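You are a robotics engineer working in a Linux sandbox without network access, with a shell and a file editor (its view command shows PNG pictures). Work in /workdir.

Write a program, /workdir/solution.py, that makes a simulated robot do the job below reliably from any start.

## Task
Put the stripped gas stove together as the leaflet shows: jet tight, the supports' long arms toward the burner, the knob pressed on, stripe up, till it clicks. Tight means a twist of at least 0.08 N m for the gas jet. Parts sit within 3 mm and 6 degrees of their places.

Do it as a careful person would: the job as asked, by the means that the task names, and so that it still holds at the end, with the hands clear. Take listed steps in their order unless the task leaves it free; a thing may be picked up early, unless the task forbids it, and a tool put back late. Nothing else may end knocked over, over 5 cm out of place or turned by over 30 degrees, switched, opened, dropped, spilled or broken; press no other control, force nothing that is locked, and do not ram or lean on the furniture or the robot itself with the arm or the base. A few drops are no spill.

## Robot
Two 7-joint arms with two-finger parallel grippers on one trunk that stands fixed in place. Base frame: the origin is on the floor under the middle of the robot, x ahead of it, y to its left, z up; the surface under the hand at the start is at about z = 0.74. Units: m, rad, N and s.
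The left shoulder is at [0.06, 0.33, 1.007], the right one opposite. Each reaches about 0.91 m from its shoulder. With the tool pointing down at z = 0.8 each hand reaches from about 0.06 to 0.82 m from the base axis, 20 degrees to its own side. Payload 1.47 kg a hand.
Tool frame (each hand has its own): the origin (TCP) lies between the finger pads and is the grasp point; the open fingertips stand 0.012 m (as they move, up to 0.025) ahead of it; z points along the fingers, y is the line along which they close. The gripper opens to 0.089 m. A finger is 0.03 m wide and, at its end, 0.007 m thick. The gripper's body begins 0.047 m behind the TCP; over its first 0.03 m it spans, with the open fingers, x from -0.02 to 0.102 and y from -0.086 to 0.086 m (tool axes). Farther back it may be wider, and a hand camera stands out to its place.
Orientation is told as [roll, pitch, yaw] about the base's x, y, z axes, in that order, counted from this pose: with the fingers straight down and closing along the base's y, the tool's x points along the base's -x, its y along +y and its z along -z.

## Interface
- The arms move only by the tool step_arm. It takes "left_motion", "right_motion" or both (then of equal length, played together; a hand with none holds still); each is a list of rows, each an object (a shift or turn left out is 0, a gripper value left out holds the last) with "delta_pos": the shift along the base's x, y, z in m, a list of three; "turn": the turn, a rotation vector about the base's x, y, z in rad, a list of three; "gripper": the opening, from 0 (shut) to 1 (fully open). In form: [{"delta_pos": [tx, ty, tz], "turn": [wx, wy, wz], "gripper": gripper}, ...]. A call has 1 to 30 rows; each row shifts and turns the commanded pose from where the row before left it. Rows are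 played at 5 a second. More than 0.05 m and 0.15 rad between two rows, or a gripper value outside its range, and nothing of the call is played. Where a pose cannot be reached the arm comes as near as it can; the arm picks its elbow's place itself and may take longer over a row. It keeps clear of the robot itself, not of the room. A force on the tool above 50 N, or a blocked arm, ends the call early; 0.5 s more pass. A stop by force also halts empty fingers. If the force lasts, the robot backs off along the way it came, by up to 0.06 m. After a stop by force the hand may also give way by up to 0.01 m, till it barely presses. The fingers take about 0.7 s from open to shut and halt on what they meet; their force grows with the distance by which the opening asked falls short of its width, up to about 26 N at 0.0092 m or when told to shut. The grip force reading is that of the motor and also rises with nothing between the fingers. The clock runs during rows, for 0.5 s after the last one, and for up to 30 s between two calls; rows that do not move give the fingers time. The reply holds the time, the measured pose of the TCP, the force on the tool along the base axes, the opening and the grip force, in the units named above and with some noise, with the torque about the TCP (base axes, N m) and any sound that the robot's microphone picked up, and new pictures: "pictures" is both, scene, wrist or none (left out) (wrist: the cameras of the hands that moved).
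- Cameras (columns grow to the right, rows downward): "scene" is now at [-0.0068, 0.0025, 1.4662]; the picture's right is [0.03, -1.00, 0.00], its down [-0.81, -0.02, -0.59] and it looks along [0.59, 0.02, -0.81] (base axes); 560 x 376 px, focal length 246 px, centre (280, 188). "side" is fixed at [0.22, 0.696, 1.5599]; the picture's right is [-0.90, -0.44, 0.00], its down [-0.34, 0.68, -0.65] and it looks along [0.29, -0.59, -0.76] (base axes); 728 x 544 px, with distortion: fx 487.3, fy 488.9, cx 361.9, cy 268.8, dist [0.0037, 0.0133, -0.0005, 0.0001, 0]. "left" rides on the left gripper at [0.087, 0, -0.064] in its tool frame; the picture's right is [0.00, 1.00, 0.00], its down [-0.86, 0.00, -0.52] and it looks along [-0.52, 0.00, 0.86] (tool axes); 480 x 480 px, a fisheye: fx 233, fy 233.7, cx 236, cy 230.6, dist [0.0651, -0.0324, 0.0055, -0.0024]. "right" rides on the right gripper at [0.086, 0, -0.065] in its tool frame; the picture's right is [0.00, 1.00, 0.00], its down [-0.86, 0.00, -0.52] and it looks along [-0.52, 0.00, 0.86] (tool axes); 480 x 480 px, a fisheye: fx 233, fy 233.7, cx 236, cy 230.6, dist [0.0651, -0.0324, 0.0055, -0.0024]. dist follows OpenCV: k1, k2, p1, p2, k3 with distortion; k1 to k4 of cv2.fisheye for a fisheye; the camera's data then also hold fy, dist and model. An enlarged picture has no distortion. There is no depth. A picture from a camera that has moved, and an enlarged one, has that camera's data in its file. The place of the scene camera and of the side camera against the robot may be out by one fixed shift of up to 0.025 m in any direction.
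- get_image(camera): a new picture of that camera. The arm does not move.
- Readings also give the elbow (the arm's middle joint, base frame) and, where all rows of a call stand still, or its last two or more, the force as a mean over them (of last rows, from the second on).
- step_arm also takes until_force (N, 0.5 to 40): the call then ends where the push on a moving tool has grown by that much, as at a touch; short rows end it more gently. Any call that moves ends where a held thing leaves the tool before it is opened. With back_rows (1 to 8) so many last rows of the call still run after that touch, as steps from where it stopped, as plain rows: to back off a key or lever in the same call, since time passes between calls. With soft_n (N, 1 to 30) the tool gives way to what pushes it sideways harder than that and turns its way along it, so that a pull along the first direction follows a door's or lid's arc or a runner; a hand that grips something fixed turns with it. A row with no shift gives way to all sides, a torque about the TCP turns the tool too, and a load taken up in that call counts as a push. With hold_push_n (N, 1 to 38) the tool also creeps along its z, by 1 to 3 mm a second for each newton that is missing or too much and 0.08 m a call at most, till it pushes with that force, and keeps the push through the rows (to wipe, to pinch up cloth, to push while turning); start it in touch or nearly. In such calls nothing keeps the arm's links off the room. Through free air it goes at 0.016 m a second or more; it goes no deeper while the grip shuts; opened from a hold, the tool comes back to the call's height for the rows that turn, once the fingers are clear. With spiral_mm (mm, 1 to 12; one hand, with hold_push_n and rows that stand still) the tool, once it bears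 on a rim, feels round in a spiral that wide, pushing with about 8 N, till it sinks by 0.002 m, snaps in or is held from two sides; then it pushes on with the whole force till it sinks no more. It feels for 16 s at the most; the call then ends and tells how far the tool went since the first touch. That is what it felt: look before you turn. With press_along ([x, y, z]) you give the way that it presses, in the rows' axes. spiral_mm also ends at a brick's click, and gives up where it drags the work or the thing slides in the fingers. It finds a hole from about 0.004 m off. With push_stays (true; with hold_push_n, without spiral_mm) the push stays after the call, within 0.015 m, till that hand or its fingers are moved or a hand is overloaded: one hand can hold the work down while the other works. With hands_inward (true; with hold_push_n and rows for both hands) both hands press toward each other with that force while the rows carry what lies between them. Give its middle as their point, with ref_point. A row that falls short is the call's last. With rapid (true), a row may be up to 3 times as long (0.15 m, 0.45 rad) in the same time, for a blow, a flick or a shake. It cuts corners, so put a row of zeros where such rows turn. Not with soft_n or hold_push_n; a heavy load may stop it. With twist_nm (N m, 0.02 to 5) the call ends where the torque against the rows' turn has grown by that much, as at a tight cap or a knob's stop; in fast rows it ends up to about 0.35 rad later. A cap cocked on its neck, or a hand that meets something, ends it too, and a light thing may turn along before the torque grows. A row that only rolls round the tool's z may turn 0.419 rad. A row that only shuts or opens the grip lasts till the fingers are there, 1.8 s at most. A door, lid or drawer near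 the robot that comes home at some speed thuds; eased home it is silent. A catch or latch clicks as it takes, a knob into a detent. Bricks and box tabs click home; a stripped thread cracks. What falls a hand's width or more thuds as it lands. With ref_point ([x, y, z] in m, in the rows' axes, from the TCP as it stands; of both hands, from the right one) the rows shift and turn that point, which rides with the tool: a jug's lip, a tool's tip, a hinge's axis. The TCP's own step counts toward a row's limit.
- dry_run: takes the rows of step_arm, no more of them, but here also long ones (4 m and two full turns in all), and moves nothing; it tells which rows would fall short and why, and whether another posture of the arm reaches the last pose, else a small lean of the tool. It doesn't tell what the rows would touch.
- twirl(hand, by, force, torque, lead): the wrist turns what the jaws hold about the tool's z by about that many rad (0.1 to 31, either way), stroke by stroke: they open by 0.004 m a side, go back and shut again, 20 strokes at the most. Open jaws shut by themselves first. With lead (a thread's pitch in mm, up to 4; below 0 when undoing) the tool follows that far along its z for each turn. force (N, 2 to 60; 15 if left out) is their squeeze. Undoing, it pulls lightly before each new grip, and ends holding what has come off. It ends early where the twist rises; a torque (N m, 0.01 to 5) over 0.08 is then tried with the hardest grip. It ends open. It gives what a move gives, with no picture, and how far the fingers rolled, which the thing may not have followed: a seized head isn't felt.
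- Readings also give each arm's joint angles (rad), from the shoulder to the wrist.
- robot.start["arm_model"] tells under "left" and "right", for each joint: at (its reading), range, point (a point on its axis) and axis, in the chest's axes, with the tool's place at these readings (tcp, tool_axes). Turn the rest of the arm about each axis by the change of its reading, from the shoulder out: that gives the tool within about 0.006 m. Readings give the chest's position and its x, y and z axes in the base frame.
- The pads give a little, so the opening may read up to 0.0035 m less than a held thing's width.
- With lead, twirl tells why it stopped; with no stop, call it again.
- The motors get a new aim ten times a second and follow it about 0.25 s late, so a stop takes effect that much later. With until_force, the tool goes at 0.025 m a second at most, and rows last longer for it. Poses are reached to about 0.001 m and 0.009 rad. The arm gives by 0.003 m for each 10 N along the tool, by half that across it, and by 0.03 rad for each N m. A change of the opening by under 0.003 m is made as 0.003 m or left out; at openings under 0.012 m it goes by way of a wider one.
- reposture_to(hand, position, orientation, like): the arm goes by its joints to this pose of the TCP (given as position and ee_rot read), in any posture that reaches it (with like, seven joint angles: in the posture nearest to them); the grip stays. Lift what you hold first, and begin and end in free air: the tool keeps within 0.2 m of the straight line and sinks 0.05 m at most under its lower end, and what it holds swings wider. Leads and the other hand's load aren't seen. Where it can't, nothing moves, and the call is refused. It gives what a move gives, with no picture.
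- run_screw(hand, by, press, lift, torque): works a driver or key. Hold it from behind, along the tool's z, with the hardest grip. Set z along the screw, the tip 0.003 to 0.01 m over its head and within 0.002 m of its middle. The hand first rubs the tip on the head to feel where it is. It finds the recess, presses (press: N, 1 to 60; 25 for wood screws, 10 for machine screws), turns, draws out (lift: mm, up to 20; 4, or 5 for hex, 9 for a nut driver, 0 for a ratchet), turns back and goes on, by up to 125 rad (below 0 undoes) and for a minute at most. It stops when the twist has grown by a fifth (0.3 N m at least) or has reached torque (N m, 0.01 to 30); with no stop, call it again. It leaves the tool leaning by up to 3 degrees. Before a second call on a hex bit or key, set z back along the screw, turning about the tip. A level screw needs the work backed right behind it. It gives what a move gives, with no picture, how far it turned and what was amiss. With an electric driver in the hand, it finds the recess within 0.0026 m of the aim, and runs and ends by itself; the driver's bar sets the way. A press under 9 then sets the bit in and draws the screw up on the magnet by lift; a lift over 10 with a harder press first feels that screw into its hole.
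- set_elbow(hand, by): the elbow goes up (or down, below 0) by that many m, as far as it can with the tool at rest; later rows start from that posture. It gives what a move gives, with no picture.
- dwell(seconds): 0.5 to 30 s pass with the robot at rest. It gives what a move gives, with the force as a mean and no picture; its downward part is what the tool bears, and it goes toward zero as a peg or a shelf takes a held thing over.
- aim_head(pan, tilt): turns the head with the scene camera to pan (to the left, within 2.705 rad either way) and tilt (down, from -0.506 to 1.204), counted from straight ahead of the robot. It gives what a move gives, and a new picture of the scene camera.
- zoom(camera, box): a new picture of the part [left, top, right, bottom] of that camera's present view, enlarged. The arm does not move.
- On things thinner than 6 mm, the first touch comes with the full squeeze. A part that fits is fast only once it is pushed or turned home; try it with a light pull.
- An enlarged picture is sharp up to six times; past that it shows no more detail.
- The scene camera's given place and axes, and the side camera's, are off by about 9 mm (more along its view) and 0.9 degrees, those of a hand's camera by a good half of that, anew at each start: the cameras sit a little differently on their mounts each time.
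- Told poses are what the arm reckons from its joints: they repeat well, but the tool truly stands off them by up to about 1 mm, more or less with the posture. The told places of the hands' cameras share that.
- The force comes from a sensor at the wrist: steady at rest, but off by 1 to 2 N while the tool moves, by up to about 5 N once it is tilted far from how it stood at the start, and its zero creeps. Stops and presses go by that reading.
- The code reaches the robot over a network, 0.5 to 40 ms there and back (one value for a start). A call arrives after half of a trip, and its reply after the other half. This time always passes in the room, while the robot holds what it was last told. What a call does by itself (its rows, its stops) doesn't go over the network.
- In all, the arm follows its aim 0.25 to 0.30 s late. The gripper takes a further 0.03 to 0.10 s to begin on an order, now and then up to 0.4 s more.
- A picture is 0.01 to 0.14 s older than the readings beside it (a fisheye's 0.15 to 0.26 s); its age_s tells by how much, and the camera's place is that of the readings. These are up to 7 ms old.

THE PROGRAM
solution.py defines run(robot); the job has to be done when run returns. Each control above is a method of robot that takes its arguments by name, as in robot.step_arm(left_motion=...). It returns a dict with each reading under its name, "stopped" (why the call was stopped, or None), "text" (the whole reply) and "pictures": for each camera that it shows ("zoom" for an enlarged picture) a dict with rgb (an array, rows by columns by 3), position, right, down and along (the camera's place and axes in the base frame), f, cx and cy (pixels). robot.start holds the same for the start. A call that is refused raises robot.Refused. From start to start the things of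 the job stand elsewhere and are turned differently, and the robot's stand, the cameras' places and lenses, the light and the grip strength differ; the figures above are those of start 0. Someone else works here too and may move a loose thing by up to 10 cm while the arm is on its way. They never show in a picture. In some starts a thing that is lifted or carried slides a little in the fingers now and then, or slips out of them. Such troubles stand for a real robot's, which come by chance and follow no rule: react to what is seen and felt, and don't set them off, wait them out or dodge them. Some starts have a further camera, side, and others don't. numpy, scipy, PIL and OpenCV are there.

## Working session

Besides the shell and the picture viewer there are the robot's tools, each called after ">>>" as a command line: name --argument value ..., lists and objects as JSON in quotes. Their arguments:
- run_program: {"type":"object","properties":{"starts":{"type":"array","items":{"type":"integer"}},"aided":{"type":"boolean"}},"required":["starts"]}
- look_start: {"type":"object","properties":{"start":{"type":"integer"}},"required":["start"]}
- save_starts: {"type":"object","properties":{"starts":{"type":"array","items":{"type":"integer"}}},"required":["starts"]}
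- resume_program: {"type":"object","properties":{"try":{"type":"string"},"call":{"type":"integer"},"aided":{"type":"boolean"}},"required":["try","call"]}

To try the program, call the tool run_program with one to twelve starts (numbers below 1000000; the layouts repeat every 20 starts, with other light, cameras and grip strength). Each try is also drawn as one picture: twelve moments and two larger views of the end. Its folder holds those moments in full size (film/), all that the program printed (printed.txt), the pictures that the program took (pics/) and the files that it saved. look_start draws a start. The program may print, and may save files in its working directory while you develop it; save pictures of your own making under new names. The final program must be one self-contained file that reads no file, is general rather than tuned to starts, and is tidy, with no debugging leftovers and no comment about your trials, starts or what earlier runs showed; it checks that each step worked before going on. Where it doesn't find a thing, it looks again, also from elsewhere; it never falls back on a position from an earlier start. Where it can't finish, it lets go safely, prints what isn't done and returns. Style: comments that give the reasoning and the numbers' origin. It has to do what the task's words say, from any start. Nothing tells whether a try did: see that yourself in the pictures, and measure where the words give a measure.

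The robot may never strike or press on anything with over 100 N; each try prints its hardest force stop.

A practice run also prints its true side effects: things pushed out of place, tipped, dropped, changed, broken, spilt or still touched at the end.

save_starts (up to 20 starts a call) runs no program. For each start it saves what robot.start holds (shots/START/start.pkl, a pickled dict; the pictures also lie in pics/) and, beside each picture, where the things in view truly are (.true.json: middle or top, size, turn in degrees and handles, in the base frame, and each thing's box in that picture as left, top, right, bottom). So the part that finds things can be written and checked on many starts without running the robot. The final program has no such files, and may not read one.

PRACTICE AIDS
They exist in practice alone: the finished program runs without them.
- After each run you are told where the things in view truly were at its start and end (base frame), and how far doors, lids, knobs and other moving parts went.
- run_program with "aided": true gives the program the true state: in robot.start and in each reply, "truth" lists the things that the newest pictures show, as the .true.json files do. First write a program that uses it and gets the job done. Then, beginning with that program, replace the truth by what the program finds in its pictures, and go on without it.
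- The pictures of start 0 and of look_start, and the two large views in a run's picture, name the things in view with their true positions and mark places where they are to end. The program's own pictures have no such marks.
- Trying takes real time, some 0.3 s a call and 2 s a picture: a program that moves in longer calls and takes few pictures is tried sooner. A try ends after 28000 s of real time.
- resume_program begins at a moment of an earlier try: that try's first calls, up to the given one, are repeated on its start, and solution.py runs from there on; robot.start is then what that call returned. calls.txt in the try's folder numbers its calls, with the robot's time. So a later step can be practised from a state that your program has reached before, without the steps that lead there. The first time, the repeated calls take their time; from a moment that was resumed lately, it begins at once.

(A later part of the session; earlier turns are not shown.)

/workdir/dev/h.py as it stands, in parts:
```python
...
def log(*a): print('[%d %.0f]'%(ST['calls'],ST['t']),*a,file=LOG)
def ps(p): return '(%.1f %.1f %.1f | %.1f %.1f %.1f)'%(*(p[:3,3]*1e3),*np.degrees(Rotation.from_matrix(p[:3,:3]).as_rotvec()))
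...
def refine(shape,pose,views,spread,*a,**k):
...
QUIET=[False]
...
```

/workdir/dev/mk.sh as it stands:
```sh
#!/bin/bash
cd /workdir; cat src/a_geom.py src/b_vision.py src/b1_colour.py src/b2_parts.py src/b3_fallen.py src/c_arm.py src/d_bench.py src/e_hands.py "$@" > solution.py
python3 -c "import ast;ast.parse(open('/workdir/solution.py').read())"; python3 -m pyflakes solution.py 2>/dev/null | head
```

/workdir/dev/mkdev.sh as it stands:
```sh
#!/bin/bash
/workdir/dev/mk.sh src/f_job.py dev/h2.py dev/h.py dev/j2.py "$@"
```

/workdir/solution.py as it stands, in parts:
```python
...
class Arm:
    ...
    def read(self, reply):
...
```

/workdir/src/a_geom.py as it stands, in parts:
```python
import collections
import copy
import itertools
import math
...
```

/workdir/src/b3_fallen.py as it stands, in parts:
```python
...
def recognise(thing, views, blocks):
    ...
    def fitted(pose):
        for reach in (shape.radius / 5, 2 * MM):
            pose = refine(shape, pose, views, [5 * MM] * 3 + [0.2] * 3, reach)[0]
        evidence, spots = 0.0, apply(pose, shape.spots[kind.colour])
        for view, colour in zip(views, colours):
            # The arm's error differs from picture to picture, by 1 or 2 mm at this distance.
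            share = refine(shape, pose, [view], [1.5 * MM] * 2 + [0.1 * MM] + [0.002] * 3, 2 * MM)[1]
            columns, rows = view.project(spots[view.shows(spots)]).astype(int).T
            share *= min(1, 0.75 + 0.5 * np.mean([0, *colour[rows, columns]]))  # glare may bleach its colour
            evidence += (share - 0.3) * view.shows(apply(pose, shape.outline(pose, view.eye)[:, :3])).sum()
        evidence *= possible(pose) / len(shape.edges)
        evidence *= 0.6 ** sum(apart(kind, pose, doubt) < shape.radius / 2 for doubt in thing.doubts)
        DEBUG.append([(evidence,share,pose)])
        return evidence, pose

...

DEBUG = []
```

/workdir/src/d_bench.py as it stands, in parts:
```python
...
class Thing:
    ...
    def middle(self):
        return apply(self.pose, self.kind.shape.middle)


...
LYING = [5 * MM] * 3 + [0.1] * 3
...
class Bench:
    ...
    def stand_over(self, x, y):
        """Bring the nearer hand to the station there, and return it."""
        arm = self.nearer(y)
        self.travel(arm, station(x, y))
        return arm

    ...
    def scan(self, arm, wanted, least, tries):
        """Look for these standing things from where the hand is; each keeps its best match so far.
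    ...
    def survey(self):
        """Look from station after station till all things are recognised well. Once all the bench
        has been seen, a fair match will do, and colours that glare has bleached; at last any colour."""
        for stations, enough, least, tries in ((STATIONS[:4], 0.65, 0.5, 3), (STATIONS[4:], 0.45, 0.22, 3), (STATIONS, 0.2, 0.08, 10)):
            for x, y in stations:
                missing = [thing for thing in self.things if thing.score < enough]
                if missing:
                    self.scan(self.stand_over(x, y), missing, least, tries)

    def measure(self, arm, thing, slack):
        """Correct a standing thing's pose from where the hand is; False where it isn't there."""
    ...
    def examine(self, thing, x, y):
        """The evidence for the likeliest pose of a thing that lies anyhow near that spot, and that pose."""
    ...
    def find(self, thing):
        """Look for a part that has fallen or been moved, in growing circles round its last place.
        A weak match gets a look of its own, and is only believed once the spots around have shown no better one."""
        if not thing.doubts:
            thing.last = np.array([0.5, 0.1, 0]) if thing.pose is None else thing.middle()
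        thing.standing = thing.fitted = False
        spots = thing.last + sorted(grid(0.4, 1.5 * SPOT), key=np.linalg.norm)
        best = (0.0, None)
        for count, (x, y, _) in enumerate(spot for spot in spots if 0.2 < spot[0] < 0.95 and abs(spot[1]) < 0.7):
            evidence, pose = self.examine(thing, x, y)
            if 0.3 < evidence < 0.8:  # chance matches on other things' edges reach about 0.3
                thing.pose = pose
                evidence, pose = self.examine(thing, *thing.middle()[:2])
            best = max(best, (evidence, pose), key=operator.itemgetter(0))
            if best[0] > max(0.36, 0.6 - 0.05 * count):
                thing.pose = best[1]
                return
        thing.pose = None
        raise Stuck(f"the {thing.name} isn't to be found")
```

```bash
cd /workdir && cat src/e_hands.py
```

```text
# ---------------------------------------------------------------------------
# Ways to hold the parts.
# ---------------------------------------------------------------------------

class Hold:
    """A way to take an upright part from above. In mm, in the part's frame: its width between
    the fingers, the point between their tips, the play on each side of it as they come down,
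    and the floor under them. Yaws and the greatest lean are in degrees."""

    def __init__(self, width, tips, play=6, floor=-99, yaws=range(0, 360, 15), lean=30, cost=0, axes=np.eye(4)):
        self.width, self.opening = width * MM, min(OPEN, (width + 2 * play) * MM)
        self.tips, self.floor, self.cost, self.axes = np.array(tips) * MM, floor * MM, cost, axes
        self.yaws = np.radians(yaws)
        self.tilts = np.radians([t for t in (0, 10, -10, 20, -20, 30, -30) if abs(t) <= lean])

    def grasp(self, yaw, tilt):
        """The tool's pose in the part's frame. A tilt lowers one corner of the 31 mm wide fingers."""
        lift = max(0, self.floor + 15.5 * MM * abs(math.sin(tilt)) - self.tips[2])
        return self.axes @ flat(*self.tips + Z * lift, yaw) @ turn(Y * tilt) @ DOWN @ shift(z=-tip_lead(self.width))


class Pinch(Hold):
    """A way to pick up a part that has fallen over: from whichever side is now uppermost.
    It may also go for a point that lies short by so many mm of the one given: a disc's edge."""

    def __init__(self, width, tips, short=0, **options):
        super().__init__(width, tips, play=4, **options)
        self.short = short * MM

    def grasps(self, pose, floor):
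        """With the part at that pose: costs and grasps that reach up to 12 mm past the point, as the floor allows."""
        asides = np.linspace(-1, 1, 7 if len(self.yaws) == 2 else 3)  # a round part has choice enough
        for yaw, tilt, aside in itertools.product(self.yaws, np.arange(24) * math.tau / 24, asides):
            grasp = self.grasp(yaw, tilt) @ shift(12 * MM * aside, 0, -self.short)
            x, y, z, height = (pose @ grasp @ shift(z=tip_lead(self.width)))[2]
            if z < -0.75:
                corner = height - 15.5 * MM * abs(x) - (self.opening / 2 + 7.7 * MM) * abs(y)
                depth = min(12 * MM, (corner - floor - 0.3 * MM) / -z)
                if depth > 0.7 * MM:
                    yield self.cost + 8 * MM / depth + 2 * abs(aside) + 8 * (1 + z), grasp @ shift(z=depth)


# The hand can only lean about the line along which it closes, so long parts have a second
# hold, end to end, for when the arm has to lean the other way to reach them. The jet's
# second hold leaves room for the other hand's fingers.
HOLDS = {
    JET: [Hold(16, (0, 0, 3), lean=0), Hold(16, (0, 0, 9), lean=0, cost=9)],  # upright, to be screwed on
    IGNITER: [Hold(12, (0, 0, 30), play=7)],
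    PAN: [Hold(51.2, (0, 0, 4), floor=4, lean=20)],  # by its collar
    CUP: [Hold(56, (0, 0, 38))],
    CROWN: [Hold(58, (0, 0, 6.5), floor=2)],
    CAP: [Hold(59, (0, 0, 6.5), floor=2)],
    SUPPORT: [Hold(3.8, (0, 0, 28), play=7, floor=20, yaws=(0, 180)),
              Hold(77.7, (-7, 0, 38), play=3.5, yaws=(90, 270), cost=6)],
    COVER: [Hold(13.7, (0, 0, 12.5), play=7, floor=12, yaws=(90, 270)),  # by its handle
            Hold(55.6, (0, 0, 12.5), floor=12, yaws=(0, 180), cost=3)],
    KNOB: [Hold(9.2, (0, -35, -7), play=5, yaws=(90, 270), lean=0)],  # by its bar, 1.5 mm clear of its body
}
PINCHES = {
    JET: [Pinch(16, (0, 0, 3))],
    IGNITER: [Pinch(12, (0, 0, 10))],
    CUP: [Pinch(28, (0, 0, 15)), Pinch(11.2, (0, 45.3, 0), 26, yaws=(0, 180), cost=4, axes=FACE_FRONT)],
    CROWN: [Pinch(58, (0, 0, 11)), Pinch(16, (0, 8, 0), 23, yaws=(0, 180), cost=4, axes=FACE_FRONT)],
    CAP: [Pinch(59, (0, 0, 10))],
    SUPPORT: [Pinch(25.6, (0, 0, 8), yaws=(90, 270)), Pinch(77.7, (-7, 0, 46), yaws=(90, 270), cost=12)]
    + [Pinch(48.6, (x, 24.3, 0), yaws=(0, 180), cost=1 + abs(x) / 5, axes=FACE_FRONT) for x in (0, -10)]
    + [Pinch(3.8, tips, yaws=(0, 180)) for tips in ((0, 0, 6), (-39, 0, 46), (27, 0, 46))],
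    COVER: [Pinch(69.8, (0, y, 8), yaws=(90, 270)) for y in (-50, 50)],
    KNOB: [Pinch(39.8, (0, 0, 8), axes=FACE_FRONT), Pinch(9.2, (0, -23, -6), yaws=(90, 270))],
}

# A plan holds a part with a grasp, and turns it by way about its own axis at the seat.
Plan = collections.namedtuple("Plan", "cost arm hold grasp way")


def backed(tool, by=70 * MM):
    """The tool drawn back along its fingers; from 70 mm the camera has the part in the middle of its view."""
    return tool @ shift(z=-by)


def pokes(spots):
    """Poses in which the lowest edge of the shut fingers touches one of the spots, and what their lean costs."""
    ways = list(itertools.product(spots, np.arange(24) * math.tau / 24, (0, 0.2, -0.2, 0.45, -0.45)))
    poses = [flat(*spot, yaw) @ turn(Y * tilt) @ DOWN @ shift(15.5 * MM * np.sign(tilt), 0, -tip_lead(0)) for spot, yaw, tilt in ways]
    return np.array(poses), np.array([(tilt / 0.2) ** 2 for _, _, tilt in ways])


class Seat:
    """A part's place: its pose in the frame of a host, and a mark that shows where the host is.
    Along its way out, in mm: it first meets anything at entry and stops by itself at short.
    A part that has slid down in the fingers seems to stop early; up to sure it may be let go."""

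    def __init__(self, host, local, entry, sure=15, short=0, out=Z, mark=None):
        self.host, self.local, self.out, self.mark = host, local, out, mark or host
        self.entry, self.sure, self.short = entry * MM, sure * MM, short * MM

    def pose(self, out=0.0):
        return self.host.pose @ self.local @ frame(origin=self.out * out)

    def hover(self):
        return self.pose(self.entry + 22 * MM)

    def inward(self):
        return -self.pose()[:3, :3] @ self.out

    def missing(self, pose):
        """How far a part at that pose still has to go in."""
        return (self.pose(self.short)[:3, 3] - pose[:3, 3]) @ self.inward()


class Planner(Bench):
    def puts(self, arm, thing, seat):
        """The plans with which this arm reaches the seat."""
        plans, blocks = [], self.blocks(thing)
        for hold in HOLDS[thing.kind]:
            balls, count = hand_balls(hold.opening), len(hold.yaws)
            step = count // (thing.kind.ways or count)
            for tilt in hold.tilts:
                grasps = [hold.grasp(yaw, tilt) for yaw in hold.yaws]
                tools = [stop @ grasp for stop in (seat.pose(), seat.hover()) for grasp in grasps]
                costs = arm.costs(tools + [backed(tool) for tool in tools[:count]], balls, blocks).reshape(3, -1).sum(0)
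                for i, grasp in enumerate(grasps):
                    # A part that is the same when turned round may go in whichever way is handiest.
                    k = i % step + step * costs[i % step::step].argmin()
                    way = turn(Z * (hold.yaws[k] - hold.yaws[i]))
                    plans.append(Plan(hold.cost + (tilt / 0.2) ** 2 + costs[k], arm, hold, grasp, way))
        return [plan for plan in plans if plan.cost < np.inf]

    def pinches(self, arm, thing):
        """The pinches with which the closing fingers meet no other bit of the part first."""
        plans, floor = [], lowest(thing.pose, thing.kind.balls)
        for pinch in PINCHES.get(thing.kind, []):
            balls = hand_balls(pinch.width + 4 * MM)
            for cost, grasp in pinch.grasps(thing.pose, floor):
                if clearance(carried([grasp], balls), thing.kind.blocks).min() > MM:
                    plans.append(Plan(cost, arm, pinch, grasp, None))
        return plans

    def takes(self, plans, thing, pose):
        """Those of the plans that can take the part at that pose, the handiest first."""
        priced = []
        for (arm, hold), group in itertools.groupby(plans, key=lambda plan: (plan.arm, plan.hold)):
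            group = list(group)
            tools = [pose @ plan.grasp for plan in group]
            # The last 2 mm are left to the sense of touch.
            stops = [backed(tool, by) for by in (2 * MM, 70 * MM) for tool in tools] + [moved(tool, Z * 0.05) for tool in tools]
            costs = arm.costs(stops, hand_balls(hold.opening), self.blocks(thing)).reshape(3, -1).sum(0)
            for plan, tool, cost in zip(group, tools, costs):
                failures = sum(strides(tool, failed) < 4 and gap(tool, failed)[0] < 0.02 for failed in thing.failed)
                priced.append(plan._replace(cost=plan.cost + cost + (0, 15, np.inf)[min(2, failures)]))
        return sorted((plan for plan in priced if plan.cost < np.inf), key=lambda plan: plan.cost)

    def plan(self, thing, pose, seat):
        """The handiest way for one hand to bring the thing from that pose to the seat."""
        plans = self.takes([plan for arm in self.arms.values() for plan in self.puts(arm, thing, seat)], thing, pose)
        return plans[0] if plans else Plan(np.inf, None, None, None, None)

    def way_to(self, seat, things, spare_seats):
        """The thing that is handiest to bring to the seat, and the seats it goes through: where
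        no one hold reaches both ends, it is set down in a spare seat and taken anew."""
        options = [(self.plan(thing, thing.pose, seat).cost, thing, [seat]) for thing in things]
        for spare in spare_seats if min(option[0] for option in options) > 8 else ():
            onward = 8 + self.plan(things[0], spare.pose(), seat).cost
            options += [(onward + self.plan(thing, thing.pose, spare).cost, thing, [spare, seat]) for thing in things]
        return min(options, key=lambda option: option[0])[1:]

    def relay(self, thing, seat):
        """For a part that has fallen over: a plan to pick it up, a pose at which to hold it
        out, and a plan for the other hand to take it there the right way up. None if there is none."""
        pairs = []
        for giver in self.arms.values():
            seconds = self.puts(self.other(giver), thing, seat)
            clouds = [carried([plan.grasp, backed(plan.grasp, 0.03)], hand_balls(plan.hold.opening)).reshape(-1, 4)
                      for plan in seconds]
            found = 0
            for first in self.takes(self.pinches(giver, thing), thing, thing.pose) if seconds else ():
                blocks = hand_blocks(first.grasp, first.hold.opening) + hand_blocks(first.grasp, first.hold.width)
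                rooms = [clearance(cloud[None], blocks).min() for cloud in clouds]
                costs = [plan.cost + 30 * MM / room if room > 1.5 * MM else np.inf for plan, room in zip(seconds, rooms)]
                if min(costs) < np.inf:
                    pairs.append((first.cost + min(costs), first, seconds[np.argmin(costs)]))
                    found += 1
                    if found == 6:
                        break
        best = (np.inf, None)
        for cost, first, second in sorted(pairs, key=lambda pair: pair[0]):
            if cost + 12 < best[0]:
                more, meeting = self.meeting(thing, first, second)
                best = min(best, (cost + more, (first, meeting, second)), key=lambda entry: entry[0])
        return best[1]

    def meeting(self, thing, first, second):
        """The cost and the pose of the best place to pass the part: low, near to where it
        lies, with each hand coming from its own side."""
        left, right = sorted((first, second), key=lambda plan: plan.arm.side)
        across = facing(right.grasp[:3, 2] - left.grasp[:3, 2], thing.kind.shape.middle)
        poses = []
        for yaw, roll, spin in itertools.product((0, -0.6, 0.6), (0, -0.5, 0.5), np.arange(12) * math.tau / 12):
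            attitude = turn(Z * yaw) @ turn(X * (roll - math.pi / 2)) @ turn(Z * spin) @ inverse(across)
            if all(z < 0.2 and x > -0.3 for x, _, z, _ in ((attitude @ plan.grasp)[:, 2] for plan in (left, right))):
                poses += [shift(x, y, TABLE + z) @ attitude
                          for x in (0.38, 0.52) for y in (-0.25, -0.12, 0, 0.15, 0.3) for z in (0.07, 0.12, 0.19)]
        poses = np.array(poses).reshape(-1, 4, 4)
        costs = 30 * (poses[:, 2, 3] - TABLE) + 10 * np.linalg.norm(poses[:, :2, 3] - thing.pose[:2, 3], axis=1)
        for plan, back in itertools.product((first, second), (0, 70 * MM)):
            balls = np.vstack([hand_balls(plan.hold.opening), carried([inverse(plan.grasp)], thing.kind.balls)[0]])
            open_ = costs < np.inf
            if open_.any():
                costs[open_] += plan.arm.costs(poses[open_] @ backed(plan.grasp, back), balls, self.blocks(thing))
        return (costs.min(), poses[costs.argmin()]) if len(poses) else (np.inf, None)


# ---------------------------------------------------------------------------
# Taking a part and setting it in its place.
# ---------------------------------------------------------------------------

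# Where to try a part that stops early, in mm. The second try lands on the rim for certain
# and so tells how low the part hangs; the later steps are under the width of the chamfers.
FEEL_AROUND = np.array([(0, 0), (0, 7), (0, 0)] + [point[:2] for point in circle(1.3, 0, 4) + circle(2.6, 0, 8)])


class Hands(Planner):
    def sight(self, arm, seat, tool):
        """Measure where the seat is, from about that pose of the tool."""
        self.travel(arm, self.vantage(arm, tool, seat.mark))
        if not self.measure(arm, seat.mark, 8 * MM):
            raise Lost(f"the {seat.mark.name} has moved")

    def reach_for(self, thing, plan):
        """Bring the open fingers round the part. Where it lies so flat that they need all its
        height, they feel for the floor, and rise again by as much as they will sink in closing."""
        arm, hold, goal = plan.arm, plan.hold, thing.pose @ plan.grasp
        arm.move(backed(goal, 40 * MM))
        if self.other(arm).load or lowest(goal, hand_balls(hold.width)) > lowest(thing.pose, thing.kind.balls) + 2 * MM:
            arm.press(goal, 6, 4 * MM)
        else:
            sink = tip_lead(hold.width) - tip_lead(hold.opening)
            if not arm.press(backed(goal, 5 * MM), 6, 4 * MM):
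                arm.press(backed(goal, -sink - 2.5 * MM), 3)
            arm.move(backed(arm.aim, sink))
        arm.settle()
        if (inverse(arm.pose) @ goal)[2, 3] > 2.5 * MM:
            raise Lost(f"the fingers met something on their way to the {thing.name}")

    def take(self, thing, plan):
        """Take the part from where it stands or lies, or from the other hand."""
        arm, hold, grasp, giver = plan.arm, plan.hold, plan.grasp, self.other(plan.arm)
        thing.failed.append(thing.pose @ grasp)
        arm.grip(hold.opening)
        views = self.stereo(arm, thing, thing.pose, backed(thing.pose @ grasp))
        pose, share = match(thing.kind, thing.pose, views, 12 * MM if giver.load else 8 * MM, thing.standing)
        if share < FOUND or thing.kind is SUPPORT and share + 0.1 < match(SUPPORT, pose @ turn(Z * math.pi), views, 8 * MM, thing.standing)[1]:
            thing.doubts += [] if thing.standing else [thing.pose]
            raise Lost(f"the {thing.name} isn't where it was")
        thing.pose = stripe_up(pose, views, pose) if thing.kind is KNOB else pose
        if giver.load:
            giver.load.pose = inverse(giver.pose) @ thing.pose
        if thing.pose is not pose:
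            raise Lost("the knob's stripe is at its other end")
        self.reach_for(thing, plan)
        if thing.standing and refine(thing.kind.shape, pose, self.pictures(arm, thing, pose, 4 * MM), STANDING)[1] < 0.8 * FOUND:
            raise Lost(f"the {thing.name} has moved")
        arm.grip(hold.width - 10 * MM)  # enough for the full squeeze
        arm.rest()
        if not -4 * MM < arm.opening - hold.width < 2 * MM:  # the pads give by up to 3.5 mm
            raise Lost(f"the fingers didn't close on the {thing.name}")
        # The fingers have centred it and, unless it is round there, squared it up.
        pose = inverse(arm.pose) @ pose
        pose[1, 3] = inverse(grasp)[1, 3]
        if len(hold.yaws) == 2:
            pose = turn(turn_between(pose, inverse(grasp)) * [1, 0, 1]) @ pose
        arm.load = Load(thing, hold, pose, arm.opening, None if giver.load or isinstance(hold, Pinch) else thing.pose)
        if giver.load:
            self.let_go(giver)
        elif arm.press(moved(arm.aim, Z * 30 * MM), 15, 4 * MM):  # the heaviest part weighs under 5 N
            self.let_go(arm)
            raise Lost(f"the {thing.name} is caught")
        thing.pose, thing.fitted, thing.failed = None, False, []

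    def pass_over(self, thing, first, meeting, second):
        self.take(thing, first)
        self.travel(first.arm, meeting @ first.grasp)
        thing.pose, thing.standing = first.arm.pose @ first.arm.load.pose, False
        self.take(thing, second)

    def free(self, thing):
        """Pick a part up in whatever way it can be taken, or else drag it."""
        plans = self.takes([plan for arm in self.arms.values() for plan in self.pinches(arm, thing)], thing, thing.pose)
        if plans:
            self.take(thing, plans[0])
        else:
            self.drag(thing)

    def drag(self, thing):
        """Where no fingers fit round a part, their tips press on it lightly and draw it
        30 mm toward more room, and rather toward the robot than away."""
        balls, blocks = thing.kind.balls, self.blocks(thing)
        ways = np.array(circle(30 * MM, 0, 12))
        rooms = np.array([clearance(carried([moved(thing.pose, s * way + Z * 4 * MM) for way in ways], balls), blocks)
                          for s in np.linspace(0, 1, 11)])
        blocked = np.maximum.accumulate(rooms < np.minimum(2 * MM, rooms[0] - MM)).any(2)
        way = ways[(blocked.sum(0) / 3 + ((1 - rooms[-1] / 0.05) ** 2).sum(1) + ways[:, 0] / 0.3).argmin()]
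        spots = thing.middle() + grid(thing.kind.shape.radius / 4, thing.kind.shape.radius / 4)
        points = apply(thing.pose, balls[:, :3])
        nearest = [points[np.linalg.norm((points - spot)[:, :2], axis=1).argsort()[:12]] for spot in spots]
        poses, leans = pokes([near[near[:, 2].argmax()] for near in nearest])
        leans += [15 * sum(gap(pose, failed)[0] < 0.02 for failed in thing.failed) for pose in poses]
        costs = {arm: leans + sum(arm.costs([moved(pose, by) for pose in poses], hand_balls(0), blocks)
                                  for by in (Z * MM, Z * MM + way / 2, Z * 0.05)) for arm in self.arms.values()}
        arm = min(costs, key=lambda arm: costs[arm].min())
        if costs[arm].min() == np.inf:
            raise Lost(f"no hand gets at the {thing.name}")
        pose = poses[costs[arm].argmin()]
        thing.failed.append(pose)
        arm.grip(0)
        self.travel(arm, moved(pose, Z * 20 * MM))
        if arm.press(moved(pose, -Z * 12 * MM), 2):
            arm.move(moved(arm.aim, -Z * 1.5 * MM))  # some 3 N more
            arm.press(moved(arm.aim, way), 7, 2 * MM)  # the stove would slide at 11 N
        arm.move(moved(arm.aim, Z * 50 * MM))

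    def see_load(self, arm):
        """Correct how low the held part hangs, from a picture of it."""
        shape, pose = arm.load.thing.kind.shape, arm.pose @ arm.load.pose
        views = [arm.look(apply(pose, shape.middle), shape.radius + 12 * MM, arm.cover(arm.pose))]
        slid = search(shape, [pose], views, 14 * MM, 1.5 * MM, [Z])
        slid, share = refine(shape, slid, views, [0.2 * MM, 0.2 * MM, 3 * MM, 0.01, 0.01, 0.002])
        if share > FOUND and gap(slid, pose)[0] > MM:
            arm.load.pose = inverse(arm.pose) @ slid

    def put(self, arm, seat, way):
        """Bring the held part into its seat. Where it stops early, feel for the way in."""
        self.travel(arm, seat.hover() @ way @ inverse(arm.load.pose))
        across = np.array([X, np.cross(seat.out, X)]) * MM
        arm.load.out, highest = -seat.inward(), 0.0
        for offset in FEEL_AROUND:
            if not seat.out[2]:  # on a level way in, a part that has slid down would miss
                self.see_load(arm)
            tool = frame(origin=offset @ across) @ way @ inverse(arm.load.pose)
            arm.move(seat.hover() @ tool)
            arm.settle()
            for force in (4, 7):  # the firmer push lets a chamfer lead it in
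                if not arm.press(seat.pose(-5 * MM) @ tool, force):
                    raise Lost(f"the {arm.load.thing.name} met no seat")
                missing = seat.missing(arm.pose @ arm.load.pose)
                if missing < 2.2 * MM:
                    return
            if missing < max(seat.sure, highest - 0.6 * (seat.entry - seat.short)):
                return
            highest = max(highest, missing)
            arm.move(seat.hover() @ tool)
        raise Lost(f"the {arm.load.thing.name} doesn't go in")

    def let_go(self, arm):
        opening = arm.load.hold.opening
        arm.unload()
        arm.grip(opening)
        arm.move(backed(arm.aim))
        arm.settle()

    def set_down(self, arm):
        """Put the held part back where it stood, or else in the open; leave it where it is if it is fast."""
        load, balls, blocks = arm.load, arm.balls(), self.around(arm)
        if not arm.press(moved(arm.aim, load.out * 30 * MM), 8, 2 * MM):
            height = TABLE + arm.pose[2, 3] - lowest(arm.pose, balls)
            spots = [frame(arm.aim[:3, :3], (x, y, height)) for x in np.arange(0.45, 0.7, 0.03) for y in np.arange(-0.3, 0.5, 0.03)]
            room = clearance(carried(spots, balls), self.blocks()[len(self.fixtures):]).min(1)
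            costs = list(40 - room / (2.5 * MM) + [10 * gap(spot, arm.aim)[0] for spot in spots])
            if load.home is not None:
                spots, costs = spots + [load.home @ inverse(load.pose)], costs + [0]
            spots = [moved(spot, Z * 30 * MM) for spot in spots]
            self.travel(arm, spots[(costs + arm.costs(spots, balls, blocks)).argmin()])
            arm.press(moved(arm.aim, -Z * 45 * MM), 4)
        self.let_go(arm)

    def check(self, arm, thing, seat, way):
        """See that the part sits at its place, within the 3 mm and 6 degrees allowed less what the camera may err."""
        def sits():
            place = seat.pose() @ way
            angle = angle_between(pose[:3, 2], Z) if thing.kind.ways == 0 else gap(pose, place)[1]
            return share > FOUND and gap(pose @ middle, place @ middle)[0] < 2.2 * MM and angle < 0.08

        middle = frame(origin=thing.kind.shape.middle)
        views = self.stereo(arm, thing, thing.pose, arm.aim)
        level, _ = match(thing.kind, seat.pose() @ way, views, 4 * MM, guises=thing.kind.guises)
        pose, share = refine(thing.kind.shape, level, views, [5 * MM, 5 * MM, 2 * MM, 0.03, 0.03, 0.1])
        if not sits():
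            self.sight(arm, seat, arm.aim)  # the stove may have been nudged along with it
        if not sits():
            raise Lost(f"the {thing.name} doesn't sit in its place")
        thing.pose, thing.fitted, thing.standing = level, True, True
```

```bash
cd /workdir && cat src/f_job.py; cat dev/h2.py dev/f.sh
```

```text
# ---------------------------------------------------------------------------
# The job, in the leaflet's order.
# ---------------------------------------------------------------------------

class Job(Hands):
    def __init__(self, robot):
        super().__init__(robot)
        self.robot = robot
        # Big things first: their bulk then keeps smaller ones from being seen in them.
        self.stove, _, self.pan, self.cover, self.rack, self.knob, self.crown, self.cup, self.cap, self.igniter, self.jet = (
            self.add(name, kind) for name, kind in (
                ("stove", STOVE), ("leaflet", LEAFLET), ("drip pan", PAN), ("cover", COVER), ("rack", RACK), ("knob", KNOB),
                ("crown", CROWN), ("cup", CUP), ("cap", CAP), ("igniter", IGNITER), ("jet", JET)))
        self.supports = []

    def steps(self):
        stove = self.stove
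        return [
            ("finding the parts", self.look_around),
            # The jet rests on the thread's start about 4 mm up, and the knob on its catch 1.5 mm out.
            ("jet", lambda: self.bring(self.jet, Seat(stove, shift(z=30 * MM), 9, sure=0, short=3.8), self.screw)),
            ("igniter", lambda: self.bring(self.igniter, Seat(stove, shift(41 * MM, 0, 22 * MM), 19))),
            ("drip pan", lambda: self.bring(self.pan, Seat(stove, shift(z=53 * MM), 34))),
            ("cup", lambda: self.bring(self.cup, Seat(self.pan, shift(z=-23 * MM), 39))),
            ("crown", lambda: self.bring(self.crown, Seat(self.cup, shift(z=44.5 * MM), 7))),
            ("cap", lambda: self.bring(self.cap, Seat(self.crown, shift(z=10 * MM), 6))),
            ("supports", self.fit_supports),
            ("cover", lambda: self.bring(self.cover, Seat(stove, shift(153.2 * MM, 0, 70 * MM), 8, mark=self.pan))),
            ("knob", lambda: self.bring(self.knob, Seat(stove, shift(146.8 * MM, -133.5 * MM, 41.3 * MM), 10, sure=0,
                                                        short=1.5, out=-Y, mark=self.cover), self.click))]

    def look_around(self):
        self.wake()
        self.survey()
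        for thing in (self.stove, self.rack):
            if thing.pose is None:
                raise Stuck(f"the {thing.name} isn't to be found")
        self.stove.fitted = True
        arm = self.stand_over(self.rack.pose[0, 3] - 0.15, self.rack.pose[1, 3])
        for slot in RACK_SLOTS:  # which way round each support stands in it
            support, pose = Thing("support", SUPPORT), self.rack.pose @ slot
            pose, share = match(SUPPORT, pose, self.pictures(arm, support, pose, 15 * MM), 15 * MM, guises=2)
            support.pose = pose if share > FOUND else None
            self.supports.append(support)
        self.things += self.supports
        for thing in self.things:
            if thing.pose is None and thing.kind is not LEAFLET:
                self.find(thing)

    def see_stove(self):
        """Look whether the stove still stands where it did, and else where it has been pushed."""
        top = self.pan if self.pan.fitted else self.stove
        arm = self.stand_over(top.pose[0, 3] - 0.1, top.pose[1, 3])
        if not (self.measure(arm, top, 8 * MM) or self.measure(arm, top, 0.11)):
            print("The stove isn't to be made out; something may be lying on it.")

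    def recover(self, thing):
        """Empty the hands, and see where the stove and the part are now."""
        for _ in range(3):
            try:
                self.clear_hands()
                self.see_stove()
                return self.find(thing)
            except Lost as trouble:
                print(f"Meanwhile {trouble}.")
        raise Stuck("the hands don't get clear")

    def attempt(self, thing, seat, finish=None):
        """Bring the part to its seat and see that it sits there; else look where it is now."""
        try:
            plan = self.plan(thing, thing.pose, seat)
            relay = self.relay(thing, seat) if plan.cost > (1000 if thing.standing else 30) else None
            if not (plan.arm or relay):
                self.free(thing)  # if taken, it is then set down in the open
                raise Lost(f"no hand can bring the {thing.name} from there to its place")
            _, arm, _, grasp, way = relay[-1] if relay else plan
            # With the hand turned as it will be at the seat, the camera's small errors there
            # and at the part cancel; and the part needn't be carried about for a look.
            self.sight(arm, seat, seat.hover() @ way @ grasp)
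            if relay:
                self.pass_over(thing, *relay)
            else:
                self.take(thing, plan)
            self.put(arm, seat, way)
            if finish:
                finish(arm, seat)  # this tries the part by touch
            self.let_go(arm)
            if not finish:
                self.check(arm, thing, seat, way)
            thing.fitted = True
            return True
        except Lost as trouble:
            print(f"Looking again: {trouble}.")
            self.recover(thing)
            return False

    def bring(self, thing, seat, finish=None):
        if not any(self.attempt(thing, seat, finish) for _ in range(12)):
            raise Stuck(f"the {thing.name} got lost again and again")

    def fit_supports(self):
        """The slot farthest from the rack comes first, while the nearer ones are free as stepping
        stones. A support that has fallen comes before those that it may lie against."""
        seats = sorted((Seat(self.pan, slot, 13, sure=9) for slot in SLOTS),
                       key=lambda seat: gap(seat.pose(), self.rack.pose)[0])
        for _ in range(30):
            fallen = [support for support in self.supports if not support.standing]
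            support, stops = self.way_to(seats[-1], fallen or self.supports, seats[:-1])
            if all(self.attempt(support, stop) for stop in stops):
                self.supports.remove(support)
                seats.pop()
            if not seats:
                return
        raise Stuck(f"{len(seats)} of them are missing")

    def screw(self, arm, seat):
        """Run the jet down its thread (some 4 turns of 1 mm) and tighten it."""
        hold = arm.load.hold
        arm.load.width = 0.0  # the fingers open between strokes
        arm.grip(hold.opening)
        # 0.13 N m is well over the 0.08 asked for, and about what the pads hold before they slip.
        for torque in [0.13] * 6 + [0.1] * 2:
            # The strokes wander by a millimetre or two, so the open fingers are set back on the stud's axis.
            centred = seat.pose(2 * MM) @ HOLDS[JET][0].grasp(0, 0)
            arm.move(centred @ turn(-Z * wrap(yaw_of(arm.pose) - yaw_of(centred))))
            reply = self.robot.twirl(hand=arm.side, by=8, force=20, torque=torque, lead=1.0)
            arm.aim = None  # it is wherever the strokes have ended
            if "torque asked for" in arm.read(reply)["text"]:
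                return
        self.let_go(arm)
        raise Lost("the jet doesn't come tight")

    def steady(self, arm):
        """Press the stove down through its cover, in line with the knob: by itself it slides at about 11 N."""
        spots = [self.cover.pose[:3, 3] + self.stove.pose[:3, :3] @ (0, y * MM, 14 * MM) for y in (70, 100)]
        poses, leans = pokes(spots)
        costs = leans + arm.costs(poses, hand_balls(0), self.around(arm))
        if costs.min() == np.inf:
            raise Stuck("no hand reaches the stove to steady it")
        arm.grip(0)
        self.travel(arm, poses[costs.argmin()])
        if not arm.press(moved(arm.aim, -Z * 12 * MM), 4):
            raise Lost("the cover wasn't felt")
        any(arm.lean(-30 * Z) < 4 for _ in range(8))

    def click(self, arm, seat):
        """Push the knob straight on till it clicks (at about 17 N), then try it with a light pull."""
        helper = self.other(arm)
        self.steady(helper)
        arm.heard.clear()
        for push in (10, 14, 18, 22, 25, 28, 30, 30, 30):
            arm.lean(push * seat.inward())
            if arm.heard:
                break
        clicked, home = bool(arm.heard), arm.pose
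        any(arm.lean(-4 * seat.inward()) < 2 or gap(arm.pose, home)[0] > 3 * MM for _ in range(8))
        fast = gap(arm.pose, home)[0] < 3 * MM
        any(arm.lean(np.zeros(3)) < 2 for _ in range(4))
        helper.read(arm.reply)
        any(helper.lean(np.zeros(3)) < 4 for _ in range(6))
        helper.move(backed(helper.aim))
        if not (clicked and fast):
            raise Lost("the knob didn't click home")

    def clear_hands(self):
        """Draw the hands back from the work, an empty one first, and set down what they hold."""
        for arm in sorted(self.arms.values(), key=lambda arm: arm.load is not None):
            try:
                arm.rest()
                if arm.load:
                    self.set_down(arm)
            except Lost as trouble:
                if arm.load:
                    raise
                print(f"On the way back {trouble}.")
            if arm.room(arm.joints[None], arm.balls(), self.around(arm)).min() < 30 * MM:
                arm.grip(min(OPEN, arm.opening + 12 * MM))
                arm.move(backed(arm.aim))

    def leave(self):
        self.clear_hands()
        for arm in self.arms.values():
            self.park(arm)


def run(robot):
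    job = Job(robot)
    steps = job.steps()
    try:
        while steps:
            steps[0][1]()
            steps.pop(0)
        print("The stove is together.")
    except (Stuck, robot.Refused) as trouble:
        print(f"Stopped: {trouble}. Not done: {', '.join(name for name, _ in steps)}.")
    try:
        job.leave()
    except (Stuck, robot.Refused) as trouble:
        print(f"The hands aren't parked: {trouble}.")
# ---- dev: wraps the real job
_run=run
f () 
{ 
    cut -c1-${W:-200} runs/$1/log.txt | grep -v "reposture\|     now\|step_arm\|vantage\|twirl\|  lean\|END\|travel.*1080\|travel.*1079\|_PAN 0.[89]\|_STOVE 0.[89]" | awk -F'[][ ]' -v a=$2 -v b=$3 '$2>=a && $2<=b'
}
```

```bash
cd /workdir && cp -r src src_v4 && python3 - <<'E'
import re
def sub(f,a,b,n=1):
    s=open(f).read(); assert s.count(a)==n,(f,a,s.count(a)); open(f,'w').write(s.replace(a,b))
sub('src/b3_fallen.py',"        DEBUG.append([(evidence,share,pose)])\n","")
sub('src/b3_fallen.py',"\n\nDEBUG = []\n","")
sub('src/a_geom.py',"import collections\n","import collections\nimport contextlib\n")
sub('src/d_bench.py',"""                if missing:
                    self.scan(self.stand_over(x, y), missing, least, tries)
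""","""                if missing:
                    with contextlib.suppress(Lost):  # the stations' views overlap, so one may be left out
                        self.scan(self.stand_over(x, y), missing, least, tries)
""")
sub('src/d_bench.py',"""            evidence, pose = self.examine(thing, x, y)
            if 0.3 < evidence < 0.8:  # chance matches on other things' edges reach about 0.3
                thing.pose = pose
                evidence, pose = self.examine(thing, *thing.middle()[:2])
            best = max(best, (evidence, pose), key=operator.itemgetter(0))
""","""            with contextlib.suppress(Lost):  # a spot that the hand can't stand over is left out
                evidence, pose = self.examine(thing, x, y)
                if 0.3 < evidence < 0.8:  # chance matches on other things' edges reach about 0.3
                    thing.pose = pose
                    evidence, pose = self.examine(thing, *thing.middle()[:2])
                best = max(best, (evidence, pose), key=operator.itemgetter(0))
""")
s=open('dev/h.py').read()
s+='''
_match=match
def match(kind,pose,views,slack,standing=True,guises=1):
    if standing or not views: return _match(kind,pose,views,slack,standing,guises)
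    QUIET[0]=True; p,sh=_match(kind,pose,views,slack,standing,guises); QUIET[0]=False
    log(' lying match %.2f'%sh,ps(p),'from',ps(pose)); refine(kind.shape,p,views,LYING)
    return p,sh
'''
open('dev/h.py','w').write(s)
E
tail -5 src/b3_fallen.py; dev/mkdev.sh dev/inj.py; wc -l solution.py; df -h /workdir | tail -1; nproc
```

```text
def apart(kind, a, b):
    """How far the rim of a thing moves from one pose to the other."""
    angle = angle_between(a[:3, 2], b[:3, 2]) if kind.ways == 0 else gap(a, b)[1]
    return np.linalg.norm(apply(a, kind.shape.middle) - apply(b, kind.shape.middle)) + angle * kind.shape.radius
2108 solution.py
/dev/vda        252G  6.2G   76G   8% /
2
```

>>> run_program --starts '[2004,4016,126,200]' --aided true

```text
start 2004: the program ran to its end; ended at 1677 s after 1118 calls; force stops 0; side effects: none; picture: runs/031_start2004/film.png
truly, at the start (base frame, m): stripped gas stove middle [0.581, 0.136, 0.779], turned -175.0 degrees; spark igniter middle [0.521, 0.363, 0.78], turned -94.0 degrees; drip pan middle [0.727, 0.45, 0.754], turned -109.0 degrees; burner cup middle [0.631, -0.351, 0.766], turned 173.0 degrees; burner crown middle [0.53, 0.498, 0.756], turned -94.0 degrees; burner cap middle [0.606, -0.257, 0.748], turned -37.0 degrees; canister bay cover middle [0.602, -0.088, 0.753], turned -90.0 degrees; pan support middle [0.735, -0.201, 0.775], turned -111.0 degrees; pan support middle [0.773, -0.215, 0.775], turned -111.0 degrees; pan support middle [0.81, -0.229, 0.775], turned -111.0 degrees; pan support middle [0.848, -0.243, 0.775], turned -111.0 degrees; gas jet middle [0.524, 0.413, 0.757], turned -94.0 degrees; gas knob middle [0.474, -0.197, 0.768], turned -72.0 degrees; knob rest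 middle [0.479, -0.195, 0.746], turned -72.0 degrees; upper baking plate middle [0.52, -0.657, 0.766], turned -90.0 degrees; heat cover middle [0.692, -0.5, 0.751], turned -90.0 degrees
truly, at the end (base frame, m): stripped gas stove middle [0.581, 0.136, 0.779], turned -175.0 degrees; spark igniter middle [0.562, 0.128, 0.794], turned 173.0 degrees; drip pan middle [0.603, 0.132, 0.807], turned -175.0 degrees; burner cup middle [0.603, 0.131, 0.795], turned 171.0 degrees; burner crown middle [0.604, 0.131, 0.823], turned -113.0 degrees; burner cap middle [0.604, 0.13, 0.833], turned -71.0 degrees; canister bay cover middle [0.449, 0.118, 0.823], turned 5.0 degrees; pan support middle [0.539, 0.186, 0.823], turned 140.0 degrees; pan support middle [0.658, 0.196, 0.823], turned 50.0 degrees; pan support middle [0.548, 0.069, 0.823], turned -131.0 degrees; pan support middle [0.666, 0.079, 0.823], turned -40.0 degrees; gas jet middle [0.602, 0.131, 0.779], turned -39.0 degrees; gas knob middle [0.443, 0.267, 0.781], turned -175.0 degrees; burner parts board middle [0.526, 0.438, 0.753], turned -94.0 degrees; upper baking plate middle [0.52, -0.657, 0.766], turned -90.0 degrees
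Looking again: the igniter slipped from the fingers.
Looking again: the crown slipped from the fingers.
Looking again: the cap slipped from the fingers.
Looking again: the support slipped from the fingers.
Looking again: the cover has moved.
Looking again: the cover slipped from the fingers.
The stove is together.

start 4016: the program ran to its end; ended at 1973 s after 1271 calls; force stops 0; side effects: none; picture: runs/031_start4016/film.png
truly, at the start (base frame, m): stripped gas stove middle [0.531, 0.19, 0.779], turned -90.0 degrees; spark igniter middle [0.377, 0.442, 0.78], turned -88.0 degrees; drip pan middle [0.588, 0.514, 0.754], turned 158.0 degrees; burner cup middle [0.497, -0.082, 0.766], turned 167.0 degrees; burner crown middle [0.371, 0.577, 0.756], turned -88.0 degrees; burner cap middle [0.468, -0.174, 0.748], turned 15.0 degrees; canister bay cover middle [0.727, -0.02, 0.753], turned -180.0 degrees; pan support middle [0.55, -0.208, 0.775], turned -97.0 degrees; pan support middle [0.59, -0.212, 0.775], turned -97.0 degrees; pan support middle [0.63, -0.217, 0.775], turned -97.0 degrees; pan support middle [0.669, -0.222, 0.775], turned -97.0 degrees; gas jet middle [0.375, 0.492, 0.757], turned -88.0 degrees; gas knob middle [0.382, -0.038, 0.768], turned -124.0 degrees; knob rest middle [0.387, -0.041, 0.746], turned -124.0 degrees; support rack middle [0.609, -0.222, 0.751], turned -97.0 degrees
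truly, at the end (base frame, m): stripped gas stove middle [0.53, 0.19, 0.779], turned -90.0 degrees; spark igniter middle [0.537, 0.17, 0.794], turned -118.0 degrees; drip pan middle [0.536, 0.211, 0.807], turned -90.0 degrees; burner cup middle [0.537, 0.211, 0.795], turned -166.0 degrees; burner crown middle [0.537, 0.211, 0.823], turned -130.0 degrees; burner cap middle [0.538, 0.211, 0.833], turned 129.0 degrees; canister bay cover middle [0.535, 0.057, 0.823], turned -90.0 degrees; pan support middle [0.477, 0.27, 0.823], turned 135.0 degrees; pan support middle [0.596, 0.27, 0.823], turned 45.0 degrees; pan support middle [0.477, 0.152, 0.823], turned -135.0 degrees; pan support middle [0.597, 0.153, 0.824], turned -45.0 degrees; gas jet middle [0.536, 0.211, 0.779], turned -97.0 degrees; gas knob middle [0.388, 0.064, 0.781], turned -90.0 degrees; burner parts board middle [0.374, 0.517, 0.753], turned -88.0 degrees; upper baking plate middle [0.42, -0.607, 0.766], turned -90.0 degrees; heat cover middle [0.592, -0.45, 0.751], turned -90.0 degrees
Looking again: the cap slipped from the fingers.
Looking again: the right hand has no free way.
On the way back the cap slipped from the fingers.
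Looking again: the cap isn't where it was.
Looking again: the left hand has no free way.
Looking again: the right hand has no free way.
Looking again: the cover slipped from the fingers.
Looking again: the knob slipped from the fingers.
Looking again: no hand can bring the knob from there to its place.
The stove is together.

start 126: the program ran to its end; ended at 1117 s after 755 calls; force stops 0; side effects: none; picture: runs/031_start126/film.png
truly, at the start (base frame, m): stripped gas stove middle [0.531, 0.24, 0.779], turned -90.0 degrees; spark igniter middle [0.363, 0.484, 0.78], turned -92.0 degrees; drip pan middle [0.579, 0.555, 0.754], turned -80.0 degrees; burner cup middle [0.735, -0.042, 0.766], turned 1.0 degrees; burner crown middle [0.368, 0.619, 0.756], turned -92.0 degrees; burner cap middle [0.452, -0.252, 0.748], turned 130.0 degrees; canister bay cover middle [0.542, 0.005, 0.753], turned -90.0 degrees; pan support middle [0.606, -0.165, 0.775], turned -83.0 degrees; pan support middle [0.646, -0.16, 0.775], turned -83.0 degrees; pan support middle [0.686, -0.156, 0.775], turned -83.0 degrees; pan support middle [0.726, -0.151, 0.775], turned -83.0 degrees; gas jet middle [0.365, 0.534, 0.757], turned -92.0 degrees; gas knob middle [0.416, -0.086, 0.768], turned -98.0 degrees; knob rest middle [0.421, -0.087, 0.746], turned -98.0 degrees; support rack middle [0.667, -0.165, 0.751], turned -83.0 degrees; heat cover middle [0.592, -0.4, 0.751], turned -90.0 degrees
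truly, at the end (base frame, m): stripped gas stove middle [0.53, 0.24, 0.779], turned -90.0 degrees; spark igniter middle [0.537, 0.22, 0.794], turned -121.0 degrees; drip pan middle [0.537, 0.261, 0.807], turned -90.0 degrees; burner cup middle [0.537, 0.261, 0.795], turned 13.0 degrees; burner crown middle [0.537, 0.261, 0.823], turned -133.0 degrees; burner cap middle [0.537, 0.261, 0.833], turned 171.0 degrees; canister bay cover middle [0.535, 0.108, 0.823], turned -90.0 degrees; pan support middle [0.477, 0.321, 0.823], turned 135.0 degrees; pan support middle [0.596, 0.321, 0.823], turned 45.0 degrees; pan support middle [0.477, 0.202, 0.823], turned -135.0 degrees; pan support middle [0.595, 0.202, 0.823], turned -46.0 degrees; gas jet middle [0.536, 0.261, 0.779], turned -103.0 degrees; gas knob middle [0.388, 0.114, 0.781], turned -90.0 degrees; burner parts board middle [0.366, 0.559, 0.753], turned -92.0 degrees; upper baking plate middle [0.42, -0.557, 0.766], turned -90.0 degrees; heat cover middle [0.592, -0.4, 0.751], turned -90.0 degrees
Looking again: the crown slipped from the fingers.
Looking again: the cover slipped from the fingers.
The stove is together.

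start 200: the program ran to its end; ended at 925 s after 621 calls; force stops 0; side effects: none; picture: runs/031_start200/film.png
truly, at the start (base frame, m): stripped gas stove middle [0.498, 0.086, 0.779], turned -174.0 degrees; spark igniter middle [0.364, 0.331, 0.78], turned -95.0 degrees; drip pan middle [0.605, 0.433, 0.754], turned -88.0 degrees; burner cup middle [0.735, -0.249, 0.766], turned 24.0 degrees; burner crown middle [0.375, 0.466, 0.756], turned -95.0 degrees; burner cap middle [0.566, -0.394, 0.748], turned -78.0 degrees; canister bay cover middle [0.543, -0.129, 0.753], turned -90.0 degrees; pan support middle [0.463, -0.253, 0.775], turned -82.0 degrees; pan support middle [0.503, -0.248, 0.775], turned -82.0 degrees; pan support middle [0.542, -0.242, 0.775], turned -82.0 degrees; pan support middle [0.582, -0.237, 0.775], turned -82.0 degrees; gas jet middle [0.368, 0.381, 0.757], turned -95.0 degrees; gas knob middle [0.387, -0.246, 0.768], turned -70.0 degrees; knob rest middle [0.393, -0.244, 0.746], turned -70.0 degrees; support rack middle [0.523, -0.252, 0.751], turned -82.0 degrees; leaflet middle [0.849, 0.122, 0.873], turned -94.0 degrees
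truly, at the end (base frame, m): stripped gas stove middle [0.498, 0.086, 0.779], turned -174.0 degrees; spark igniter middle [0.479, 0.077, 0.794], turned -104.0 degrees; drip pan middle [0.52, 0.083, 0.807], turned -174.0 degrees; burner cup middle [0.52, 0.083, 0.795], turned 18.0 degrees; burner crown middle [0.521, 0.084, 0.823], turned 149.0 degrees; burner cap middle [0.521, 0.084, 0.833], turned -71.0 degrees; canister bay cover middle [0.368, 0.067, 0.823], turned 6.0 degrees; pan support middle [0.456, 0.136, 0.823], turned 140.0 degrees; pan support middle [0.468, 0.018, 0.823], turned -129.0 degrees; pan support middle [0.586, 0.03, 0.823], turned -40.0 degrees; pan support middle [0.574, 0.148, 0.823], turned 51.0 degrees; gas jet middle [0.52, 0.082, 0.779], turned -44.0 degrees; gas knob middle [0.358, 0.214, 0.781], turned -174.0 degrees; burner parts board middle [0.37, 0.406, 0.753], turned -95.0 degrees; upper baking plate middle [0.42, -0.707, 0.766], turned -90.0 degrees; knob rest middle [0.393, -0.244, 0.746], turned -70.0 degrees
The stove is together.
```

```bash
cd /workdir && . dev/f.sh && grep -n "TROUBLE\|DROP\|=====" runs/031_start4016/log.txt | cut -c1-260; echo; grep -n "TROUBLE\|DROP" runs/031_start2004/log.txt | cut -c1-260
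```

```text
42:[73 74] ===== jet
69:[118 243] ===== igniter
91:[156 289] ===== drip pan
113:[199 347] ===== cup
135:[238 401] ===== crown
159:[277 450] ===== cap
171:[298 475] DROP cap (513.9 -93.4 833.1 | -0.2 -0.0 12.5)
173:[300 478] !!! TROUBLE Lost('the cap slipped from the fingers') [('left', array([514.7, -92.4, 861.3]), 0.0), ('right', array([ 300.2, -450.3, 1079.8]), 0.0888)]
201:[330 512] ===== cap
222:[361 577] !!! TROUBLE Lost('the right hand has no free way') [('left', array([ 299.7,  500. , 1080.2]), 0.0119), ('right', array([ 556.2, -150.9,  791.6]), 0.0589)]
254:[397 626] ===== cap
270:[420 677] !!! TROUBLE Lost("the cap isn't where it was") [('left', array([ 299.6,  499.9, 1080.1]), 0.0119), ('right', array([ 553.7, -145.4,  830.4]), 0.0667)]
301:[454 719] ===== cap
316:[478 763] !!! TROUBLE Lost('the left hand has no free way') [('left', array([ 561.5, -145.6,  794.3]), 0.0589), ('right', array([ 300.1, -449.9, 1080. ]), 0.0788)]
349:[516 818] ===== cap
370:[547 882] !!! TROUBLE Lost('the right hand has no free way') [('left', array([ 300.2,  500. , 1080.2]), 0.0829), ('right', array([ 563. , -146.6,  791.2]), 0.0589)]
406:[589 944] ===== cap
448:[662 1073] ===== support
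473:[700 1130] ===== support
501:[743 1195] ===== support
540:[799 1283] ===== support
568:[842 1344] ===== support
593:[880 1392] ===== cover
605:[905 1421] DROP cover (651.5 28.1 879.5 | -0.4 2.3 40.0)
606:[907 1423] !!! TROUBLE Lost('the cover slipped from the fingers') [('left', array([ 299.7,  500.2, 1080. ]), 0.0181), ('right', array([650.1,  25.4, 916.4]), 0.0)]
635:[937 1455] ===== cover
662:[985 1533] ===== knob
676:[1007 1560] DROP knob (393.0 -22.4 866.3 | 0.1 -0.2 -116.7)
678:[1009 1562] !!! TROUBLE Lost('the knob slipped from the fingers') [('left', array([ 299.9,  499.7, 1080.6]), 0.0181), ('right', array([361.4,  -7. , 883.9]), 0.0)]
709:[1043 1607] ===== knob
724:[1065 1660] !!! TROUBLE Lost('no hand can bring the knob from there to its place') [('left', array([432.2, -33.4, 801.1]), 0.0392), ('right', array([ 299.9, -449.8, 1079.7]), 0.0119)]
756:[1102 1714] ===== knob

88:[147 263] DROP igniter (562.3 197.8 847.1 | -0.0 0.0 -40.0)
89:[149 265] !!! TROUBLE Lost('the igniter slipped from the fingers') [('left', array([562.3, 197.3, 902.3]), 0.0), ('right', array([ 299.6, -449.7, 1079.6]), 0.0887)]
199:[325 516] DROP crown (547.5 467.5 844.9 | 0.0 -0.0 3.1)
201:[327 519] !!! TROUBLE Lost('the crown slipped from the fingers') [('left', array([547.8, 466.7, 873.4]), 0.0), ('right', array([ 300.1, -450.2, 1079.7]), 0.0684)]
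282:[459 729] DROP cap (603.9 130.7 852.5 | -0.3 0.3 -1.2)
283:[461 731] !!! TROUBLE Lost('the cap slipped from the fingers') [('left', array([ 299.6,  500. , 1079.9]), 0.07), ('right', array([601.6, 128.4, 880.6]), 0.0)]
356:[566 887] DROP support (544.5 62.5 830.6 | -0.1 -0.2 -129.9)
357:[568 889] !!! TROUBLE Lost('the support slipped from the fingers') [('left', array([ 300.1,  499.9, 1079.8]), 0.0707), ('right', array([544.4,  61.4, 882.9]), 0.0)]
540:[842 1286] !!! TROUBLE Lost('the cover has moved') [('left', array([ 300.2,  500. , 1079.7]), 0.018), ('right', array([601.4, -87.9, 777.3]), 0.0275)]
583:[900 1377] DROP cover (450.3 119.7 840.7 | 0.2 -0.2 -175.7)
584:[902 1379] !!! TROUBLE Lost('the cover slipped from the fingers') [('left', array([ 300.4,  500.3, 1079.8]), 0.018), ('right', array([450.2, 119.9, 879.2]), 0.0)]
```

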